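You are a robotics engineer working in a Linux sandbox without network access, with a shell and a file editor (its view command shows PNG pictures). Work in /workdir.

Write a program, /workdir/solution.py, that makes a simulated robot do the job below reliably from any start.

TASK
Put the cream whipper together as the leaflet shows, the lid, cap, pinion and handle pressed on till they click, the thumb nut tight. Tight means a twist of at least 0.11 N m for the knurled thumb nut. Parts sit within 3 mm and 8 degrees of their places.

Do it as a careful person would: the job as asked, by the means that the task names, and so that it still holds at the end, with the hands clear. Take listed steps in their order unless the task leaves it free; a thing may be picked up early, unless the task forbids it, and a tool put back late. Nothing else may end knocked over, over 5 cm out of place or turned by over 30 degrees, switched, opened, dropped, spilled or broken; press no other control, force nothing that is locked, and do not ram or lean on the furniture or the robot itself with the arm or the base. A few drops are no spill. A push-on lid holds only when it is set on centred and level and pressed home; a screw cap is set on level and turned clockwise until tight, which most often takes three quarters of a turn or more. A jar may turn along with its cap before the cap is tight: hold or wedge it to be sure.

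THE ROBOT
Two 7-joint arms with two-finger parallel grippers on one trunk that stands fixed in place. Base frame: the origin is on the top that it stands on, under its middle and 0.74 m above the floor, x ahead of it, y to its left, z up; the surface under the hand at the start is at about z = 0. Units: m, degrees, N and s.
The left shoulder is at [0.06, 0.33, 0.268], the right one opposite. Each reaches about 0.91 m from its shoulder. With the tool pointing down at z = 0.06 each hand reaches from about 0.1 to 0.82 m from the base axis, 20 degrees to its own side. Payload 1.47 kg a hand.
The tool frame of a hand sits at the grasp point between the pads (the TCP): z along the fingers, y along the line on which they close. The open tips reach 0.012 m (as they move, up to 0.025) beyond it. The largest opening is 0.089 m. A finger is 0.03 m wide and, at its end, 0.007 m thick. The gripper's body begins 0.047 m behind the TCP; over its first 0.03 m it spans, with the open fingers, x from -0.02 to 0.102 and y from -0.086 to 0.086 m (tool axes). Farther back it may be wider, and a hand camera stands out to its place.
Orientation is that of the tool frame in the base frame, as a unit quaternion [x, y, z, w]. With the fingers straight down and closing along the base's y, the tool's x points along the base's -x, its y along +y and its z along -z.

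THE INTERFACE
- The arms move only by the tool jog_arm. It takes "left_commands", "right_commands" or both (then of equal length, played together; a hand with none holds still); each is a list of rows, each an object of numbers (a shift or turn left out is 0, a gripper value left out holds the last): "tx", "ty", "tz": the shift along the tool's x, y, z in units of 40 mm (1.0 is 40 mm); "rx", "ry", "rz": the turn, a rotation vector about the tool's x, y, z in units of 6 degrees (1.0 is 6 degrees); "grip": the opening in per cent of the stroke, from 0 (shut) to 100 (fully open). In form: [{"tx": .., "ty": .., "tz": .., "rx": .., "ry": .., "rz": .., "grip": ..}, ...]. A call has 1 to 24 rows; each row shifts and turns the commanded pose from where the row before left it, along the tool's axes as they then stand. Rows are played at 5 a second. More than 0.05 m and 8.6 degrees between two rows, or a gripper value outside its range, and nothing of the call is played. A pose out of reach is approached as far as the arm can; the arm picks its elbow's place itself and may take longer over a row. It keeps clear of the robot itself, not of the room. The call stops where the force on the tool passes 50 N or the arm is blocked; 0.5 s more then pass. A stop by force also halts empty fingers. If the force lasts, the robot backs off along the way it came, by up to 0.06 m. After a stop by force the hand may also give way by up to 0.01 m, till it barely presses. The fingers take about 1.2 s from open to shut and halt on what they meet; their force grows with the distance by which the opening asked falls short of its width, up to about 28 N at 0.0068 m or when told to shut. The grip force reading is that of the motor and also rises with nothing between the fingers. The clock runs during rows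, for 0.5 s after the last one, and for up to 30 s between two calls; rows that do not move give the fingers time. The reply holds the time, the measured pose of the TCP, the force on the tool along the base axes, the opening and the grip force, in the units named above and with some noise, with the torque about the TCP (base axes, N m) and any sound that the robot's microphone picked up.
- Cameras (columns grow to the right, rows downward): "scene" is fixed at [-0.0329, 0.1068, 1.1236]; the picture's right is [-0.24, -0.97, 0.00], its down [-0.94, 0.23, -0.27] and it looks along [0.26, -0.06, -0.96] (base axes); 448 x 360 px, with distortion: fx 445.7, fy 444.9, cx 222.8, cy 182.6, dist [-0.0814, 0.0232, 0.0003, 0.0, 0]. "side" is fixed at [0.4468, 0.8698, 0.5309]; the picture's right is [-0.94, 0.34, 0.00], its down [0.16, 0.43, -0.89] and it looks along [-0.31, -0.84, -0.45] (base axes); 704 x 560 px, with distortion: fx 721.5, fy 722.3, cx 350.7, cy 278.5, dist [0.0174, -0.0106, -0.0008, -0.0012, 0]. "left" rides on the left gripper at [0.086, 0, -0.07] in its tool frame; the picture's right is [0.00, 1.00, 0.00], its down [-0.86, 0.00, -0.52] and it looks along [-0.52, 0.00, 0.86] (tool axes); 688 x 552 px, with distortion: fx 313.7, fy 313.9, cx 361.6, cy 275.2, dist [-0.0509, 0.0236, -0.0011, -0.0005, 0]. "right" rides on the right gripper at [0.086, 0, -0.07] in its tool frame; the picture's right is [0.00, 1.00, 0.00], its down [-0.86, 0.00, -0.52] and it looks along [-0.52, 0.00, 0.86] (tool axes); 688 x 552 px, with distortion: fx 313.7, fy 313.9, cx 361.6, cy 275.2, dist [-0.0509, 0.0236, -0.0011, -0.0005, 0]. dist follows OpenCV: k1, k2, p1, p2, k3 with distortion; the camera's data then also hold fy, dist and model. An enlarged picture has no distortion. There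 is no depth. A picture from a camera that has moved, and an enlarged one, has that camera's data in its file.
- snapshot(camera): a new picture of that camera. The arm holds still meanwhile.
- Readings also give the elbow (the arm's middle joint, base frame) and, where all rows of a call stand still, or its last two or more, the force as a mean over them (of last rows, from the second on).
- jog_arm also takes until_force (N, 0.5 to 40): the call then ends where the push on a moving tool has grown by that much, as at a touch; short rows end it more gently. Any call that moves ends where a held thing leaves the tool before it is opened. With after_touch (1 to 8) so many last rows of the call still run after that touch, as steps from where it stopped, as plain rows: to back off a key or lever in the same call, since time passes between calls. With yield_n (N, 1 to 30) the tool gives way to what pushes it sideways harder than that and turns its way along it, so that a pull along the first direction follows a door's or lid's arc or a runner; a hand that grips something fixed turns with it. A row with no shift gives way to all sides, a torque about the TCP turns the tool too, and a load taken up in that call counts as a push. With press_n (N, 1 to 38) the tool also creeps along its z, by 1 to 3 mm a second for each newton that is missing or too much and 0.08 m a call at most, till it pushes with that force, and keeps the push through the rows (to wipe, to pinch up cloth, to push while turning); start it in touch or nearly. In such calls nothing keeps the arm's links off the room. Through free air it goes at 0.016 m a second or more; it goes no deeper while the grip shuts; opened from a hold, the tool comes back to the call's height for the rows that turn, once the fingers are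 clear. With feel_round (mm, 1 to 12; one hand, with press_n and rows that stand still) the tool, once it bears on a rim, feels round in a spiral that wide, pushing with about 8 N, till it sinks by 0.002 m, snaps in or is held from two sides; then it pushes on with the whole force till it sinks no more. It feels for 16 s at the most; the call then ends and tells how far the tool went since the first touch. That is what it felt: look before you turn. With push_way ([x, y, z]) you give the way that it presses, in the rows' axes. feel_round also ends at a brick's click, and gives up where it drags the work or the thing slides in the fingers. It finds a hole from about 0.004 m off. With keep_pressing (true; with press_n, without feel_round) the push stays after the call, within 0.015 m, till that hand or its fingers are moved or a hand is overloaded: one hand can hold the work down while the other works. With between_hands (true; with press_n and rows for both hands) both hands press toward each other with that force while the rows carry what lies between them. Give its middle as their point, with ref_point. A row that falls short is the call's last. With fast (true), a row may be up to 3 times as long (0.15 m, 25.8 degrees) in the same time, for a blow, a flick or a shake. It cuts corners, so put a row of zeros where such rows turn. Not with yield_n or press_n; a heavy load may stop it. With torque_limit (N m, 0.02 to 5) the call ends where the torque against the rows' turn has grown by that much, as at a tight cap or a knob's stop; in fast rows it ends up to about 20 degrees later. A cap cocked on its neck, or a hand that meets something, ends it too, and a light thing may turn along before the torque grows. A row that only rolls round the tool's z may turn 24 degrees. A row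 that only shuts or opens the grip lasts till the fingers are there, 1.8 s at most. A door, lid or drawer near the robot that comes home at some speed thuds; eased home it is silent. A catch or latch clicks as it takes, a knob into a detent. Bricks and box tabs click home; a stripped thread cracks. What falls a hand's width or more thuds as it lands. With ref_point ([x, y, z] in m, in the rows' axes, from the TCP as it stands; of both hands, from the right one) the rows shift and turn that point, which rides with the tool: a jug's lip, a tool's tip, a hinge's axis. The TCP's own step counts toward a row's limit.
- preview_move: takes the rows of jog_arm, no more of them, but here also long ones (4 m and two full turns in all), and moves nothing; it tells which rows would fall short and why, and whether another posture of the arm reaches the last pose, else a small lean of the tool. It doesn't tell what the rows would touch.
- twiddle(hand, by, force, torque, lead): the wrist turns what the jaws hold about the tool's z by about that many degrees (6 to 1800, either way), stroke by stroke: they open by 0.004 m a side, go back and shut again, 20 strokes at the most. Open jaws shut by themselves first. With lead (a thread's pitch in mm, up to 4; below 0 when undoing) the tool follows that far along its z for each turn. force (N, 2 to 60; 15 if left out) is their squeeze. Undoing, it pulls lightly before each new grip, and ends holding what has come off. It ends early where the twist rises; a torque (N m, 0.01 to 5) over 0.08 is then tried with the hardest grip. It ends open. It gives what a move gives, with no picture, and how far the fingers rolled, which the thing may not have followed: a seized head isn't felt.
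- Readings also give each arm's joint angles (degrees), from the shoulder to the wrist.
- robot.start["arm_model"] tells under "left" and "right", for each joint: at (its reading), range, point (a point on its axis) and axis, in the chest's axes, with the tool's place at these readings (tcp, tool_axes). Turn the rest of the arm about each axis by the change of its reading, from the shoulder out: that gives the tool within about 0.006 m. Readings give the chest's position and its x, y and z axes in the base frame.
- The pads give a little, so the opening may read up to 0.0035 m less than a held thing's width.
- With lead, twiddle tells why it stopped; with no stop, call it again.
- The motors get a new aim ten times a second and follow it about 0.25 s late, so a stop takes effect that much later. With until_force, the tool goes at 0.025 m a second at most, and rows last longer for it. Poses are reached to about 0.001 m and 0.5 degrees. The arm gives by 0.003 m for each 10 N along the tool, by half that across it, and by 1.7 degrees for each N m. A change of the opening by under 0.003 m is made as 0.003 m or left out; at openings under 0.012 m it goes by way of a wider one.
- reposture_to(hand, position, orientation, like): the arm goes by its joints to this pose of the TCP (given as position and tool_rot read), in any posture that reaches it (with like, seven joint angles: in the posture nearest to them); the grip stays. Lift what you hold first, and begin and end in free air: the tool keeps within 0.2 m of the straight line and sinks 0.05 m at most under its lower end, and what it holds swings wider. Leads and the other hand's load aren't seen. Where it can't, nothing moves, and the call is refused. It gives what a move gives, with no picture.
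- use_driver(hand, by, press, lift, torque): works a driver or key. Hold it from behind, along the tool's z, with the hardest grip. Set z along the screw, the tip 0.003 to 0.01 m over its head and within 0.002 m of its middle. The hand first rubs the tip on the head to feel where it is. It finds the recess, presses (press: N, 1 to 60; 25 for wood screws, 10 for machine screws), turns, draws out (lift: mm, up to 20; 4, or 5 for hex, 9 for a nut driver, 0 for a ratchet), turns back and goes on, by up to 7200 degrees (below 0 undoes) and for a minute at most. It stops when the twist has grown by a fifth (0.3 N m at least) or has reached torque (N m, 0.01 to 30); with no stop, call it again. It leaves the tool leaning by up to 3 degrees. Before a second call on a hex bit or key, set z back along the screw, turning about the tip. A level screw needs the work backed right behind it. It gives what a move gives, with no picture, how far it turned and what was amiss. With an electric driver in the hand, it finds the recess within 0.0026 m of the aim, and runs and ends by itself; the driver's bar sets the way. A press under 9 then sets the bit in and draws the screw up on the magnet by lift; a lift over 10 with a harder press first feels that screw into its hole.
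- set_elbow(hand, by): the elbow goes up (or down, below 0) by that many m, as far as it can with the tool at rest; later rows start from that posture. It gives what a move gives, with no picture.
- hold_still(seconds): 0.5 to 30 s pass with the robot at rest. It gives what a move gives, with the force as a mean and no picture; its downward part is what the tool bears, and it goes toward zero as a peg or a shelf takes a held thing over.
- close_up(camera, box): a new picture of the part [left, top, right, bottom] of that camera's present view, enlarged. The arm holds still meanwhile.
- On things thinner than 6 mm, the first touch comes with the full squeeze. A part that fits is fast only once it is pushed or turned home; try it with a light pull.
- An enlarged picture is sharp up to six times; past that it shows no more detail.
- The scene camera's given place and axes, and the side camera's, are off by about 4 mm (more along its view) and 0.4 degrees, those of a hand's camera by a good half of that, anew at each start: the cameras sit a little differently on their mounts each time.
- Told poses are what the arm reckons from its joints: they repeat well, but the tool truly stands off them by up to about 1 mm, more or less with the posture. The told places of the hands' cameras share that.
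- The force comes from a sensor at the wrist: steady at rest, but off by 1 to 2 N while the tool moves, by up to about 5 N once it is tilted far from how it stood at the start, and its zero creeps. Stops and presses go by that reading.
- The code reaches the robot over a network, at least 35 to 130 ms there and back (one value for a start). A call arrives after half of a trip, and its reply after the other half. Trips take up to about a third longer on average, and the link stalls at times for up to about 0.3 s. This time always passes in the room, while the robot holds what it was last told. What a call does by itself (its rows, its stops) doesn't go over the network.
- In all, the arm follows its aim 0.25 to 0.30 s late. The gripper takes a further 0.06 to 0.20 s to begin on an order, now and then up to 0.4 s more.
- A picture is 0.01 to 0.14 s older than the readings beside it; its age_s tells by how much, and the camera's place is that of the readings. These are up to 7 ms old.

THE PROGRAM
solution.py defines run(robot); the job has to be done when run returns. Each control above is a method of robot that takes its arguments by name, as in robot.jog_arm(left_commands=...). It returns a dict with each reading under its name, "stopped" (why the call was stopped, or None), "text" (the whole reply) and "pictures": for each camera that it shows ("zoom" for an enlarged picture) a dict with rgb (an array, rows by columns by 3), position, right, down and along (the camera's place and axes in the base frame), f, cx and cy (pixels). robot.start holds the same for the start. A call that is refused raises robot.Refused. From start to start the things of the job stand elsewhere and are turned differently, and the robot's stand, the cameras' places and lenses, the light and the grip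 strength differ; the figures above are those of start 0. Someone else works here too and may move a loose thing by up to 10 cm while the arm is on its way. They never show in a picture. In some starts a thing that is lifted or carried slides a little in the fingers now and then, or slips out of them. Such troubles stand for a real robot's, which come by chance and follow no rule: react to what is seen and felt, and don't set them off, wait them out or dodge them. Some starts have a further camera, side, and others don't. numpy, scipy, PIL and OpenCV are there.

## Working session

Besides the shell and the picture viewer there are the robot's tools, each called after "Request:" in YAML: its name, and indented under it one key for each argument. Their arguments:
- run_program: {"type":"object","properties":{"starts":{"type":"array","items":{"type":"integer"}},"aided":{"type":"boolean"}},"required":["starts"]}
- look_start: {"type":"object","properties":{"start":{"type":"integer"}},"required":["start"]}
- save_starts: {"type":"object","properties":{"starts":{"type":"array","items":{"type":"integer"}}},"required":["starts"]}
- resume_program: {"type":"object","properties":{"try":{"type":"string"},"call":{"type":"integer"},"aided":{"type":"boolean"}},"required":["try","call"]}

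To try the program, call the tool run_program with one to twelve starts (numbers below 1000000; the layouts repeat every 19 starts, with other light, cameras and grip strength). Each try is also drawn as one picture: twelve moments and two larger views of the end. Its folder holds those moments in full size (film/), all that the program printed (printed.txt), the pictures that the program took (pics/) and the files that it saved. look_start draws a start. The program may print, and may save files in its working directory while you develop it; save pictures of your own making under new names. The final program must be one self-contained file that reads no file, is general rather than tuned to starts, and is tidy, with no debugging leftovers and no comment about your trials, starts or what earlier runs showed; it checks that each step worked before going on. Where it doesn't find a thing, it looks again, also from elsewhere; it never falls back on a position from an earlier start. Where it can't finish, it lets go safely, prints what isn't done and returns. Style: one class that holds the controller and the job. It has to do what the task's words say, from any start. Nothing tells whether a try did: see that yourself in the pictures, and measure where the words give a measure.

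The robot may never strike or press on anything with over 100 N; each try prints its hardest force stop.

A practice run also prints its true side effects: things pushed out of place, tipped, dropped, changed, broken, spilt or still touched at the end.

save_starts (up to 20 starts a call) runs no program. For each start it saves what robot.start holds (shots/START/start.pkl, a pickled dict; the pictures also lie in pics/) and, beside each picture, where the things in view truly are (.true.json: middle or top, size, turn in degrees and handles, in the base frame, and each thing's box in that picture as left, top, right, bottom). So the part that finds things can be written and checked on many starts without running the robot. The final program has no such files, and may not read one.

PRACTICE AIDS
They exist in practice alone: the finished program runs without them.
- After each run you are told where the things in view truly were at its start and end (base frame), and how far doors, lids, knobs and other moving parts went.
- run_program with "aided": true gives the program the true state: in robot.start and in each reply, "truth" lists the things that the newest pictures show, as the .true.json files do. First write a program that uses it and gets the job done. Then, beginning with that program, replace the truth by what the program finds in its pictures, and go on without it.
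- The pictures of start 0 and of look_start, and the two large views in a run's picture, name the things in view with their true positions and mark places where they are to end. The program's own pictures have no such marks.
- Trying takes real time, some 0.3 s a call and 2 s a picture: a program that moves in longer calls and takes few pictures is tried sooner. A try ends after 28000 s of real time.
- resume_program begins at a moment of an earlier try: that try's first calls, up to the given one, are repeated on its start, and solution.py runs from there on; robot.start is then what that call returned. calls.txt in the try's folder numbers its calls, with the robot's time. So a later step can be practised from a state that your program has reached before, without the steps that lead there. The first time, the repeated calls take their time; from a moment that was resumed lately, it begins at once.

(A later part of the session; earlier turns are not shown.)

```bash
cd /workdir && d=$(ls -d runs/* | tail -1); cat $d/log.txt | grep -v "_load_\|_measure_" | cut -c1-330; tail -1 $d/calls.txt
```

```text
== dump spacer call 243
  gripped spacer off [-0.13 -0.22 -0.05] tilt 0 r t 399.1 F [-0.3, 0.2, 0.3] M [-0.04, -0.05, 0.0] w 0.0188
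k050_whipper_lid share 0.67 at [285.2   -8.2  102.38] lean 0.1 yaw -43.7
k052_pin_lid share 0.72 at [284.95  -8.02 102.47] lean 0.1 yaw -43.7
      pin moved [-0.25  0.18  0.09]
  lined up spacer miss [-0.1  -0.26 42.83] aim-off [-0.07 -0.19  0.33] tilt 0 r t 412.4 F [-0.5, 0.2, 0.6] M [-0.03, -0.08, 0.01] w 0.0188
   > 267 jog_arm 416.9 ['stopped in row 18 (right hand): touch']
  touch spacer miss [0.3  0.04 0.03] aim-off [0. 0. 0.] tilt 0 r t 416.9 F [0.0, 0.1, 0.6] M [-0.04, 0.01, 0.01] w 0.0188
k053_whipper_lid share 0.70 at [285.1   -7.98 102.48] lean 0.2 yaw -43.7
k054_seated_spacer share 0.89 at [318.56 -39.56 116.17] lean 0.3 yaw -3.5
  seated off [0.24 0.17 0.07] yaw 40.187374422789794
True
== dump wheel call 272
  gripped wheel off [-0.25 -0.27  0.26] tilt 0 r t 433.1 F [-0.6, 0.2, 0.4] M [-0.11, -0.08, 0.0] w 0.0188
k058_whipper_lid share 0.50 at [285.27  -8.61 102.22] lean 0.2 yaw -43.4
  lined up wheel miss [-0.14 -0.03 33.5 ] aim-off [-0.16 -0.09 -0.  ] tilt 0 r t 449.8 F [-0.1, 0.3, -0.8] M [-0.05, -0.02, 0.01] w 0.0188
   > 294 jog_arm 452.2 ['stopped in row 9 (right hand): touch']
  touch wheel miss [-0.34  0.47 17.8 ] aim-off [0. 0. 0.] tilt 0 r t 452.2 F [-0.1, 0.2, -1.1] M [-0.03, -0.02, 0.0] w 0.0188
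  pushed wheel miss [-0.25  0.5   1.1 ] aim-off [0. 0. 0.] tilt 0 r t 454.9 F [-0.8, 0.4, 5.2] M [-0.16, -0.03, 0.01] w 0.0188
k060_whipper_lid share 0.63 at [285.25  -8.39 102.41] lean 0.1 yaw -43.7
k061_seated_wheel share 0.63 at [318.92 -40.24 125.99] lean 0.1 yaw -43.5
  seated off [ 0.43 -0.1   1.01] yaw 0.1698173127630721
True
== dump nut call 300
  gripped nut off [-1.07  0.05 -0.01] tilt 0 l t 478.4 F [-0.2, 0.5, 0.0] M [-0.07, 0.01, 0.01] w 0.0248
k065_whipper_lid share 0.57 at [285.07  -8.61 102.46] lean 0.1 yaw -43.6
k067_pin_lid share 0.55 at [285.03  -8.62 102.67] lean 0.1 yaw -43.6
      pin moved [-0.04 -0.01  0.21]
  lined up nut miss [-0.14 -0.52 16.42] aim-off [-0.04 -0.5  -0.07] tilt 0 l t 491.8 F [-0.6, 0.3, -0.4] M [-0.04, -0.09, 0.01] w 0.0248
   > 324 jog_arm 493.3 ['stopped in row 4 (left hand): touch']
  touch nut miss [ 0.36 -0.42 12.62] aim-off [0. 0. 0.] tilt 0 l t 493.3 F [-0.2, 0.6, -0.4] M [0.05, -0.02, 0.01] w 0.0248
== dump onstud call 324
   > 325 twiddle 556.9 ['fingers rolled: 1060.0', 'strokes: 7']
  twiddled nut miss [-0.2  -0.03  8.93] aim-off [ 0.8  1.2 -3.7] tilt 1 l t 556.9 F [-0.1, -0.2, -0.6] M [0.04, -0.01, 0.0] w 0.0379
[([0.285, -0.008, 0.13], -44.0), ([0.318, -0.04, 0.155], -23.0)]
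   > 327 twiddle 619.2 ['fingers rolled: 900.0', 'strokes: 6']
  twiddled nut miss [-0.45  0.57  6.73] aim-off [ 0.9  1.6 -5.9] tilt 0 l t 619.2 F [0.0, 0.4, -0.5] M [-0.07, 0.0, 0.01] w 0.0377
[([0.285, -0.008, 0.13], -44.0), ([0.319, -0.04, 0.152], 158.0)]
   > 329 twiddle 655.4 ['fingers rolled: 310.0', 'strokes: 4', 'stopped: the twist at the wrist rose to the torque asked for']
  twiddled nut miss [ 0.38 -0.55  5.14] aim-off [ 1.3  1.1 -7.5] tilt 1 l t 655.4 F [-0.2, 0.3, -0.1] M [-0.05, -0.03, 0.01] w 0.0372
[([0.285, -0.008, 0.13], -44.0), ([0.318, -0.04, 0.151], 168.0)]
== dump end call 330
330 655.5 s close_up
```

```bash
cd /workdir && ls -la . src dev && wc -l src/*.py dev/tail.py && cat src/a_head.py src/a_init.py
```

```text
.:
total 124
drwxr-xr-x 10 agent agent  4096 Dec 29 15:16 .
drwxr-xr-x 22 root  root   4096 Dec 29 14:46 ..
drwxr-xr-x  2 agent agent  4096 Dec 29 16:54 __pycache__
drwxr-xr-x  2 agent agent  4096 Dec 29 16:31 dev
drwxr-xr-x  2 agent agent  4096 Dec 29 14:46 pics
drwxr-xr-x 31 agent agent  4096 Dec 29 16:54 runs
drwxr-xr-x 21 agent agent  4096 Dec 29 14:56 shots
-rw-r--r--  1 agent agent 76766 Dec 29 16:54 solution.py
drwxr-xr-x  2 agent agent  4096 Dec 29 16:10 src
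drwxr-xr-x  3 agent agent  4096 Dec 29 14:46 start0
-rw-r--r--  1 agent agent   484 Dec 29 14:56 tab.py
drwxr-xr-x  2 agent agent  4096 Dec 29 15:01 v

dev:
total 116
drwxr-xr-x  2 agent agent 4096 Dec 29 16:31 .
drwxr-xr-x 10 agent agent 4096 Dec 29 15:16 ..
-rw-r--r--  1 agent agent 5964 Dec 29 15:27 ba.py
-rw-r--r--  1 agent agent 3505 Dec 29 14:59 base.py
-rw-r--r--  1 agent agent  783 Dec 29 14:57 e1.py
-rw-r--r--  1 agent agent 1011 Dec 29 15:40 e10.py
-rw-r--r--  1 agent agent  853 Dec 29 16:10 e11.py
-rw-r--r--  1 agent agent  956 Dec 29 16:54 e12.py
-rw-r--r--  1 agent agent  779 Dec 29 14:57 e2.py
-rw-r--r--  1 agent agent 1075 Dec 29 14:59 e3.py
-rw-r--r--  1 agent agent 1861 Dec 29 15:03 e4.py
-rw-r--r--  1 agent agent 1362 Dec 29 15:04 e5.py
-rw-r--r--  1 agent agent 2467 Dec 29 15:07 e6.py
-rw-r--r--  1 agent agent 1016 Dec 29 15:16 e7.py
-rw-r--r--  1 agent agent 1544 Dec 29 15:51 e8.py
-rw-r--r--  1 agent agent 1242 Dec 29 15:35 e9.py
-rw-r--r--  1 agent agent 3473 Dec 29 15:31 g_handle_old.py
-rwxr-xr-x  1 agent agent  170 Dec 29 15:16 mk.sh
-rw-r--r--  1 agent agent  674 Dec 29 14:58 mont.py
-rw-r--r--  1 agent agent 2337 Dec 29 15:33 off.py
-rw-r--r--  1 agent agent  651 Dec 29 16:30 ov.py
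-rw-r--r--  1 agent agent  404 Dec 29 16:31 refit.py
-rw-r--r--  1 agent agent 1820 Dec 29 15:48 t.py
-rw-r--r--  1 agent agent  932 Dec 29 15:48 t2.py
-rw-r--r--  1 agent agent 1820 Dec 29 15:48 t_ident.py
-rw-r--r--  1 agent agent 1320 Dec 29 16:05 t_plan.py
-rw-r--r--  1 agent agent 3811 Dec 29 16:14 tail.py
-rw-r--r--  1 agent agent 2026 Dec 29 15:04 vis.py

src:
total 104
drwxr-xr-x  2 agent agent  4096 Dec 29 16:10 .
drwxr-xr-x 10 agent agent  4096 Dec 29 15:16 ..
-rw-r--r--  1 agent agent  5194 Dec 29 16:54 a_head.py
-rw-r--r--  1 agent agent  1518 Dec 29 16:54 a_init.py
-rw-r--r--  1 agent agent  5534 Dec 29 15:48 b_geom.py
-rw-r--r--  1 agent agent  9597 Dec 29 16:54 c_fit.py
-rw-r--r--  1 agent agent 11012 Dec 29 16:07 d_plan.py
-rw-r--r--  1 agent agent  7584 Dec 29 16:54 e_move.py
-rw-r--r--  1 agent agent  8747 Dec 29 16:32 f_find.py
-rw-r--r--  1 agent agent  6063 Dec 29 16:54 f_look.py
-rw-r--r--  1 agent agent  8418 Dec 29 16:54 g_grasp.py
-rw-r--r--  1 agent agent  8332 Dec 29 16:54 h_handle.py
  101 src/a_head.py
   24 src/a_init.py
  116 src/b_geom.py
  165 src/c_fit.py
  190 src/d_plan.py
  148 src/e_move.py
  148 src/f_find.py
  107 src/f_look.py
  149 src/g_grasp.py
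  162 src/h_handle.py
   64 dev/tail.py
 1374 total
"""Assembles the cream whipper with two arms, guided by the hand cameras and the wrist force."""
import functools
import heapq
import itertools

import cv2
import numpy as np
from scipy.spatial.transform import Rotation


class Whipper:
    """Controller and job. Poses are 4 x 4 matrices; lengths are in m, those of the tables in mm."""

    class Setback(Exception):
        """A step did not work out; lost names a part that has to be looked for."""

        def __init__(self, what, lost=None):
            super().__init__(what)
            self.lost = lost

    # Shapes, each in its own frame with z up from its foot.
    # Turned pieces are (x, y, closed profile of (radius, z)).
    TURNED = {
        'jar': [(0, 0, ((0, 0), (58.2, 0), (58.2, 90.5), (55.2, 93.7), (48.2, 93.7), (48.2, 106.8),
                        (47.2, 107.8), (44.1, 107.8), (51.1, 4), (0, 4))),
                (0, 0, ((0, 6.3), (12.8, 6.8), (3, 6.8), (3, 23.3), (2, 24.3), (0, 24.3)))],
        'dasher': [(0, 0, ((0, 0), (9, 0), (9, 93), (7, 95), (4, 95), (4, 121.5), (2.5, 123), (0, 123)))],
        'ring': [(0, 0, ((48.8, 0), (57.2, 0), (57.2, 6.5), (50.3, 6.5), (48.8, 5)))],
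        'lid': [(0, 0, ((53, 0), (56, 0), (56, 13.5), (4.3, 13.5), (4.3, 6), (53, 6))),
                (-12, -36, ((0, 13.5), (9.5, 13.5), (9.5, 21.2), (0, 22))),
                (46, 0, ((0, 13.5), (3.9, 13.5), (3.9, 39.5), (2.9, 39.5), (2.9, 51.7), (2.1, 52.5), (0, 52.5)))],
        'cap': [(0, 0, ((0, 9), (9.7, 9), (9.7, 1.2), (11, 0), (13.45, 0), (13.45, 15), (11.4, 17), (0, 17)))],
        'pinion': [(0, 0, ((0, 9), (4.1, 9), (4.1, 1.3), (5.4, 0), (9.8, 0), (9.8, 16), (7.5, 16), (7.5, 27),
                           (6.5, 28), (0, 28)))],
        'spacer': [(0, 0, ((4.3, 1), (5.3, 0), (9.5, 0), (9.5, 9), (5.3, 9), (4.3, 8)))],
        'wheel': [(0, 0, ((4.3, 0), (20, 0), (34.6, 6), (9.5, 6), (9.5, 16), (4.3, 16))),
                  (27, 0, ((0, 6), (3, 6), (3, 22), (2, 23), (0, 23)))],
        'nut': [(0, 0, ((3.25, 0), (7, 0), (7, 3.8), (12.55, 3.8), (12.55, 15), (3.25, 15)))],
        'handle': [(0, 0, ((0, 9), (3.2, 9), (3.2, 1.2), (4.4, 0), (7.5, 0), (7.5, 18), (10.2, 36), (9.3, 46.6),
                           (7.9, 48.7), (3.8, 50.6), (0, 51)))],
        'bowl': [(0, 0, ((0, 0), (70, 0), (116, 79), (110, 79), (0, 60)))],
    }
    # Blocks are (middle, half sizes, radius of their edges).
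    BLOCKS = {
        'dasher': [((0, 0, 28), (38, 2.5, 28), 2.2), ((0, 0, 28), (2.5, 38, 28), 2.2)],
        'lid': [((-39, 7, 34.2), (7, 18.8, 20.6), 5)],
    }
    CLEAR = ('jar',)
    # The turn after which a part that is not round looks the same again.
    PERIODS = {'dasher': 90, 'lid': 360, 'wheel': 360}

    # The leans (degrees) at which a part comes to rest, the likeliest first, if it doesn't just stand.
    RESTS = {'cap': (0, 90, 180), 'pinion': (90, 0, 180), 'spacer': (0, 90), 'nut': (0, 90, 180), 'handle': (86, 0)}
    # A thing's patch as seen from above (height, inner and outer radius) and its colour against the
    # table's: the ranges of log brightness, of red over green and of yellow over blue.
    LOOKS = {
        'jar': ((40, 0, 50), (-.6, .6), (-.2, -.028), (-.06, .13)),
        'lid': ((13, 0, 54), (-1.5, 1), (.28, 1.4), (.12, .85)),
        'ring': ((5, 50, 56), (-.8, .6), (.3, .8), (.3, .9)),
        'wheel': ((6, 0, 32), (-1, .7), (-.55, -.08), (.03, .26)),
        'dasher': ((38, 0, 26), (-1.1, .7), (.09, .33), (.2, .66)),
        'handle': ((9, 0, 10), (-1, .5), (.2, .5), (.3, .8)),
        'pinion': ((10, 0, 10), (-1.3, 1.2), (0, .38), (.25, 1.3)),
        'nut': ((12, 0, 11), (-1.3, 1.3), (-.06, .38), (.2, 1.3)),
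        'cap': ((14, 0, 12), (.25, 1.5), (-.08, .12), (-.08, .25)),
        'spacer': ((6, 0, 8), (-3, -.2), (-.1, .12), (-.1, .14)),
        'bowl': ((70, 0, 100), (-.6, 1), (-.03, .16), (.16, .7)),
    }
    SMALL = ('handle', 'pinion', 'nut', 'cap', 'spacer')

    # The leaflet's steps: what a part goes on, where its foot ends there, and how far it slides on.
    STEPS = {
        'dasher': ('jar', (0, 0, 9), 15.3),
        'ring': ('jar', (0, 0, 94.2), 14),
        'lid': ('jar', (0, 0, 102.4), 19.5),
        'cap': ('lid', (-12, -36, 13.5), 9),
        'pinion': ('lid', (0, 0, 14), 15.7),
        'spacer': ('lid', (46, 0, 13.5), 39),
        'wheel': ('lid', (46, 0, 22.5), 30),
        'nut': ('lid', (46, 0, 39.5), 13),
        'handle': ('wheel', (27, 0, 6.5), 16.5),
    }
    CLICKS = ('lid', 'cap', 'pinion', 'handle')
    # The upright line on which the pads close (x, y, from z, to z), and the part's width there.
    GRIPS = {
        'dasher': (0, 0, 74, 93, 18),
        'ring': (52, 0, 3, 6.5, 10.4),
        'lid': (-39, 7, 27, 50, 14),
        'cap': (0, 0, 4, 15, 27),
        'pinion': (0, 0, 4, 16, 19.6),
        'spacer': (0, 0, 2, 9, 19),
        'wheel': (0, 0, 8, 16, 19),
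        'nut': (0, 0, 7, 15, 25),
        'handle': (0, 0, 30, 44, 20),
    }
    # Where that line is no axis of symmetry: the ways that the camera's side may face on the part.
    FACINGS = {'ring': (90, -90), 'lid': (90, -90), 'wheel': (0, 180, 30, -30, 150, -150)}

    HANDS = ('left', 'right')
    STROKE = .089
    CELL = .002

    def __init__(self, robot):
        self.robot = robot
        self.state = dict(robot.start)
        self.arms, self.lenses, self.mounts, self.corrections, self.aims = {}, {}, {}, {}, {}
        for hand in self.HANDS:
            arm = {key: np.array(value, float) for key, value in robot.start['arm_model'][hand].items()}
            arm['point'] += robot.start['chest position']
            arm['tool'] = self.pose(robot.start[hand + '_position'])
            arm['tool'][:3, :3] = Rotation.from_matrix(arm['tool_axes'].T).as_matrix()
            pic = robot.start['pictures'][hand]
            self.arms[hand], self.aims[hand] = arm, arm['tool']
            self.lenses[hand] = {key: pic[key] for key in ('f', 'fy', 'cx', 'cy', 'dist', 'rgb')}
            self.mounts[hand] = np.linalg.inv(arm['tool']) @ self.camera_pose(pic)
            self.corrections[hand] = np.eye(4)
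        self.parts = {}      # name: pose of each part that stands by itself or is built in
        self.built = []
        self.held = None     # (hand, name, pose in the tool frame)
        self.active = None   # the hand that is not parked
        self.barred = []     # (hand, hold) of the grasps that have failed on the present part
        self.clicked = False
        self.scenery = {}    # name: points that the hands keep clear of
        self.skins = {name: self.skin(name) for name in self.TURNED}
        self.cells = np.stack(np.meshgrid(np.arange(-.1, .75, self.CELL), np.arange(-.64, .68, self.CELL), [0]), -1)[:, :, 0]
```

```bash
cd /workdir && cat src/b_geom.py src/c_fit.py
```

```text
    # ------------------------------------------------------------------ geometry

    @staticmethod
    def pose(place=(0, 0, 0), yaw=0.0, pitch=0.0):
        """The pose at a place, pitched about its y and then turned about the vertical (degrees)."""
        T = np.eye(4)
        T[:3, :3] = Rotation.from_euler('ZY', [yaw, pitch], degrees=True).as_matrix()
        T[:3, 3] = place
        return T

    @staticmethod
    def put(T, points):
        return np.asarray(points) @ T[:3, :3].T + T[:3, 3]

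    @staticmethod
    def shifted(T, by):
        T = T.copy()
        T[:3, 3] += by
        return T

    @staticmethod
    def yaw(T):
        return np.degrees(np.arctan2(-T[0, 1], T[1, 1]))

    @staticmethod
    def lean(T):
        return np.degrees(np.arccos(np.clip(T[2, 2], -1, 1)))

    @staticmethod
    def unit(v):
        return v / np.maximum(np.linalg.norm(v, axis=-1, keepdims=True), 1e-12)

    @staticmethod
    def box_gap(points, middle, half):
        d = np.abs(points - middle) - half
        return np.linalg.norm(np.maximum(d, 0), axis=-1) + np.minimum(d.max(axis=-1), 0)

    @staticmethod
    def tip(opening):
        """How far the fingertips reach beyond the TCP."""
        return np.interp(opening, [0, .01, .02, .03, .05, .07, .089],
                         [.0245, .0252, .0254, .025, .0232, .019, .0125])

    def hand_boxes(self, opening):
        """The gripper as boxes (middles, half sizes) in the tool frame."""
        w, t = opening * 500, self.tip(opening) * 1000
        spans = [(-30, 34, -53, 53, -147, -42), (-58, -30, -18, 18, -116, -70),
                 (68, 112, -16, 16, -98, -56), (34, 75, -6, 6, -126, -80),
                 (-40, 40, -42, 42, -270, -147)]
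        for x, y0, y1, z0, z1 in [(15.5, w, w + 7, t - 12, t), (15.5, w, w + 15, t - 48, t - 12),
                                  (13, w + 3, w + 28, t - 62, t - 40),
                                  (8, w + 10, 55 + .75 * w, -85, t - 56)]:
            spans += [(-x, x, y0, y1, z0, z1), (-x, x, -y1, -y0, z0, z1)]
        spans = np.array(spans).reshape(-1, 3, 2) / 1000
        return spans.mean(2), np.diff(spans, axis=2)[..., 0] / 2

    @staticmethod
    @functools.lru_cache(None)
    def section(profile):
        """The inside of a profile as a mask, by tenths of a mm of radius and height."""
        corners = np.array(profile) * 10
        corners[corners[:, 0] == 0, 0] = -9
        mask = np.zeros(corners.max(0).astype(int)[::-1] + 4, np.uint8)
        cv2.fillPoly(mask, [(corners * 16).round().astype(np.int32)], 1, shift=4)
        mask[0] = 0
        return cv2.erode(mask, np.ones((5, 5))).T > 0

    def inside(self, name, points):
        """Which points (mm, in the part's frame) lie within the opaque body of a part."""
        hit = np.zeros(points.shape[:-1], bool)
        for x, y, profile in self.TURNED[name][name in self.CLEAR:]:
            mask = self.section(profile)
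            at = np.hypot(points[..., 0] - x, points[..., 1] - y), points[..., 2]
            hit |= mask[tuple(np.clip(v * 10 + .5, 0, n - 1).astype(int) for v, n in zip(at, mask.shape))]
        for middle, half, edge in self.BLOCKS.get(name, ()):
            hit |= self.box_gap(points, middle, np.subtract(half, edge)) < edge - .15
        return hit

    def contours(self, name, eye, step):
        """Points and tangents (mm, part's frame) of the creases and silhouettes seen from eye."""
        points, tangents = [], []

        def line(a, b):
            n = int(np.linalg.norm(b - a) / step)
            if n > 1:
                points.append(a + np.outer((np.arange(n) + .5) / n, b - a))
                tangents.append(np.tile(self.unit(b - a), (n, 1)))

        for x, y, profile in self.TURNED[name]:
            o = np.array(profile, float)
            ways = self.unit(o - np.roll(o, 1, 0))
            for (r, z), before, after in zip(o, ways, np.roll(ways, -1, 0)):
                a = np.linspace(0, 2 * np.pi, int(max(16, 6.3 * r / step)), endpoint=False)
                out = (eye[0] - x) * np.cos(a) + (eye[1] - y) * np.sin(a) - r
                facing = [out * dz - (eye[2] - z) * dr > 0 for dr, dz in (before, after)]
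                a = a[((before @ after < .85) | (facing[0] != facing[1])) & (r > 0)]
                points.append(np.c_[x + r * np.cos(a), y + r * np.sin(a), z + 0 * a])
                tangents.append(np.c_[-np.sin(a), np.cos(a), 0 * a])
            bearing, reach = np.arctan2(eye[1] - y, eye[0] - x), np.hypot(eye[0] - x, eye[1] - y)
            for (r0, z0), (r1, z1) in zip(o, o[1:]):
                grazing = (r0 + (r1 - r0) * (eye[2] - z0) / max(z1 - z0, 1e-6)) / reach
                if z1 > z0 and abs(grazing) < 1:
                    for a in bearing + np.arccos(grazing) * np.array([1, -1]):
                        line(*(np.array([x + r * np.cos(a), y + r * np.sin(a), z])
                               for r, z in ((r0, z0), (r1, z1))))
        for middle, half, edge in self.BLOCKS.get(name, ()):
            core = np.subtract(half, edge)
            for axis in np.eye(3):
                for signs in np.unique(np.array(list(np.ndindex(2, 2, 2))) * 2 * (1 - axis) - (1 - axis), axis=0):
                    at = middle + signs * core
                    out = self.unit(np.cross(axis, eye - at))
                    out *= np.sign(out @ signs)
                    if (out * signs >= 0).all():
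                        line(at + out * edge - axis * core, at + out * edge + axis * core)
        return np.vstack(points), np.vstack(tangents)

    # ------------------------------------------------------------------ measuring parts in pictures

    @staticmethod
    def project(pic, points):
        """Pixels and depths of base-frame points."""
        local = (np.asarray(points) - pic['eye'][:3, 3]) @ pic['eye'][:3, :3]
        depth = local[..., 2]
        x, y = (local[..., i] / np.maximum(depth, 1e-3) for i in (0, 1))
        k1, k2, p1, p2 = pic.get('dist', np.zeros(4))[:4]
        rr = np.minimum(x * x + y * y, 3)
        gain = 1 + k1 * rr + k2 * rr * rr
        u = x * gain + 2 * p1 * x * y + p2 * (rr + 2 * x * x)
        v = y * gain + 2 * p2 * x * y + p1 * (rr + 2 * y * y)
        return np.stack([pic['f'] * u + pic['cx'], pic.get('fy', pic['f']) * v + pic['cy']], -1), depth

    @staticmethod
    def sample(image, pixels):
        flat = pixels.reshape(-1, 2).astype(np.float32)
        flat = np.vstack([flat, np.zeros((-len(flat) % 1000, 2), np.float32)]).reshape(-1, 1000, 2)
        values = cv2.remap(image, flat, None, cv2.INTER_LINEAR).reshape(flat.size // 2, -1)
        return values[:pixels.size // 2].reshape(pixels.shape[:-1] + (-1,))

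    @staticmethod
    def gradients(pic, blur):
        """Per pixel: edge energy, and its two components by doubled edge angle."""
        if blur not in pic:
            tones = np.log(pic['rgb'].astype(np.float32) + 25)
            grey = tones.mean(2, keepdims=True)
            tones = cv2.GaussianBlur(grey + 1.5 * (tones - grey), (0, 0), blur)
            gx, gy = (cv2.Sobel(tones, cv2.CV_32F, *d) * (blur / 8) for d in ((1, 0), (0, 1)))
            xx, yy, xy = (gx * gx).mean(2), (gy * gy).mean(2), (gx * gy).mean(2)
            pic[blur] = np.dstack([xx + yy, xx - yy, 2 * xy])
        return pic[blur]

    def hidden(self, pic, points, things):
        """Which points the picture can't show, for its border, the gripper or the given parts."""
        pixels, depth = self.project(pic, points)
        size = np.array(pic['rgb'].shape[1::-1])
        lost = (depth < .02) | (pixels < 6).any(-1) | (pixels > size - 7).any(-1)
        if 'tool' in pic:
            back = np.linalg.inv(pic['tool'])
            eye = self.put(back, pic['eye'][:3, 3])
            way = self.put(back, points) - eye
            way[np.abs(way) < 1e-9] = 1e-9
            middles, halves = self.hand_boxes(pic['opening'])
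            for i in [0, *range(5, len(middles))]:
                a, b = (middles[i] - halves[i] - eye) / way, (middles[i] + halves[i] - eye) / way
                lost |= np.minimum(a, b).max(1) < np.minimum(np.maximum(a, b).min(1), 1)
        ways = self.unit(pic['eye'][:3, 3] - points)
        along = np.r_[.4, .8, 1.4, 2, 3, 4, 6, 8, np.arange(10, 60, 3), np.arange(60, 130, 5)] / 1000
        for name, T in things:
            aside = np.linalg.norm(np.cross(self.middle(name, T) - points, ways), axis=1)
            near = ~lost & (aside < np.hypot(self.radius(name), self.height(name) / 2))
            rays = points[near, None] + ways[near, None] * along[:, None]
            lost[near] = self.inside(name, self.put(np.linalg.inv(T), rays) * 1000).any(1)
        return lost

    def outline(self, pic, things, others, count=450):
        """The visible edge points and tangents of parts that belong together, in the base frame."""
        view = 300 * max(self.project(pic, self.middle(*things[0]))[1], .05) / pic['f']
        reach = min(view, max(self.radius(name) for name, _ in things))
        points, tangents = [], []
        for name, T in things:
            eye = self.put(np.linalg.inv(T), pic['eye'][:3, 3]) * 1000
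            p, t = self.contours(name, eye, max(.4, reach * 18000 / count))
            points.append(self.put(T, p / 1000))
            tangents.append(t @ T[:3, :3].T)
        points, tangents = np.vstack(points), np.vstack(tangents)
        seen = ~self.hidden(pic, points, [*things, *others])
        return points[seen], tangents[seen]

    def radius(self, name):
        sizes = [r + np.hypot(x, y) for x, y, profile in self.TURNED[name] for r, _ in profile]
        return max(sizes + [max(half[:2]) for _, half, _ in self.BLOCKS.get(name, ())]) / 1000

    def height(self, name):
        tops = [z for *_, profile in self.TURNED[name] for _, z in profile]
        return max(tops + [m[2] + half[2] for m, half, _ in self.BLOCKS.get(name, ())]) / 1000

    def middle(self, name, T):
        return self.put(T, [0, 0, self.height(name) / 2])

    def in_picture(self, pic, points, tangents):
        """Pixels of edge points and the edges' normals there."""
        pixels = self.project(pic, points)[0]
        way = self.unit(self.project(pic, points + tangents * 1e-4)[0] - pixels)
        return pixels, way[..., ::-1] * [1, -1]

    def agreement(self, pic, pixels, normals, blur):
        """How well the picture's edges run along the given ones: 1 at best, 0 by chance."""
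        g = self.sample(self.gradients(pic, blur), pixels)
        nx, ny = normals[..., 0], normals[..., 1]
        return (g[..., 1] * (nx * nx - ny * ny) + g[..., 2] * 2 * nx * ny) / (g[..., 0] + .02 ** 2)

    def search(self, pic, things, others, span, turns=(0,), axes=None):
        """The few shifts (within span, along two axes) and turns about the vertical that match best."""
        axes = np.eye(3)[:2] if axes is None else axes
        centre = self.middle(*things[0])
        per_m = pic['f'] / max(self.project(pic, centre)[1], .03)
        blur = float(np.clip(round(span * per_m / 14), 1.5, 5))
        stride = 1.2 * blur / per_m
        steps = np.arange(-span, span + 1e-9, stride)
        shifts = np.stack(np.meshgrid(steps, steps), -1) @ axes
        peaks = []
        for turn in turns:
            move = self.pose(centre, turn) @ self.pose(-centre)
            points, tangents = self.outline(pic, [(n, move @ T) for n, T in things], others, 200)
            if len(points) > 15:
                normals = self.in_picture(pic, points, tangents)[1]
                pixels = self.project(pic, points + shifts[:, :, None])[0]
                scores = np.float32(self.agreement(pic, pixels, normals, blur).mean(-1))
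                top = scores >= cv2.dilate(scores, np.ones((3, 3)))
                peaks += [(score, shift, turn, move) for score, shift in zip(scores[top], shifts[top])]
        found = []
        for _, shift, turn, move in sorted(peaks, key=lambda peak: -peak[0])[:40]:
            if all(np.linalg.norm(shift - s) > 1.9 * stride or abs(turn - t) > 25 for s, t, _ in found):
                found.append((shift, turn, self.shifted(move, shift)))
        return [move for *_, move in found[:4]]

    def edge_offsets(self, pic, pixels, normals, reach):
        """For each edge point: how far off the picture's edge lies (px), and how clear it is."""
        steps = np.arange(-reach - 1, reach + 1.1, .5)
        g = self.sample(self.gradients(pic, 1.5 if reach > 4 else 1.0),
                        pixels[:, None] + normals[:, None] * steps[:, None])
        nx, ny = normals[:, :1], normals[:, 1:]
        across = np.sqrt(np.maximum(g[..., 1] * (nx * nx - ny * ny) + g[..., 2] * 2 * nx * ny, 0))
        left, here, right = across[:, :-2], across[:, 1:-1], across[:, 2:]
        clear = here ** 2 / (g[:, 1:-1, 0] + .015 ** 2) * (here > left) * (here >= right)
        clear *= here > .25 * across.max(1, keepdims=True)
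        i = np.arange(len(g)), (clear * here ** .3 * np.exp(-(steps[1:-1] / reach) ** 2)).argmax(1)
        bend = np.minimum(left[i] - 2 * here[i] + right[i], -1e-9)
        return steps[1:-1][i[1]] + np.clip(.25 * (left[i] - right[i]) / bend, -.5, .5), clear[i]

    def refine(self, pic, things, others, slack, frame=None):
        """Fits the edges of parts that move as one. slack is the likely error of the given pose of
        the first: mm along and degrees about the frame's axes. Gives that pose and the share of
        the edges that was found."""
        frame = np.eye(3) if frame is None else frame
        name, T = things[0]
        prior = T
        riders = [(n, np.linalg.inv(T) @ own) for n, own in things]
        slack = np.maximum(np.r_[np.array(slack[:3]) / 1000, np.radians(slack[3:])], 1e-7)
        for reach in (9, 7, 5, 4, 3, 3):
            points, tangents = self.outline(pic, [(n, T @ own) for n, own in riders], others)
            if len(points) < 20:
                return T, 0.0
            pixels, normals = self.in_picture(pic, points, tangents)
            offsets, clear = self.edge_offsets(pic, pixels, normals, reach)
            centre = self.middle(name, T)
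            nudges = [*frame.T, *(np.cross(axis, points - centre) for axis in frame.T)]
            slopes = np.stack([((self.project(pic, points + 1e-5 * d)[0] - pixels) * normals).sum(1)
                               for d in nudges], 1) / 1e-5 * slack
            drift = np.r_[(centre - self.middle(name, prior)) @ frame,
                          Rotation.from_matrix(T[:3, :3] @ prior[:3, :3].T).as_rotvec() @ frame] / slack
            step = np.zeros(6)
            for _ in range(4):
                miss = offsets - slopes @ step
                weights = clear / (1 + (miss / (reach / 3)) ** 2) ** 2 * 60 / len(points)
                step = np.linalg.solve(slopes.T * weights @ slopes + np.eye(6),
                                       slopes.T * weights @ offsets - drift)
            move = self.pose(centre + frame @ (step * slack)[:3])
            move[:3, :3] = Rotation.from_rotvec(frame @ (step * slack)[3:]).as_matrix()
            T = move @ self.pose(-centre) @ T
        return T, float((clear * (np.abs(miss) < 2)).mean())
```

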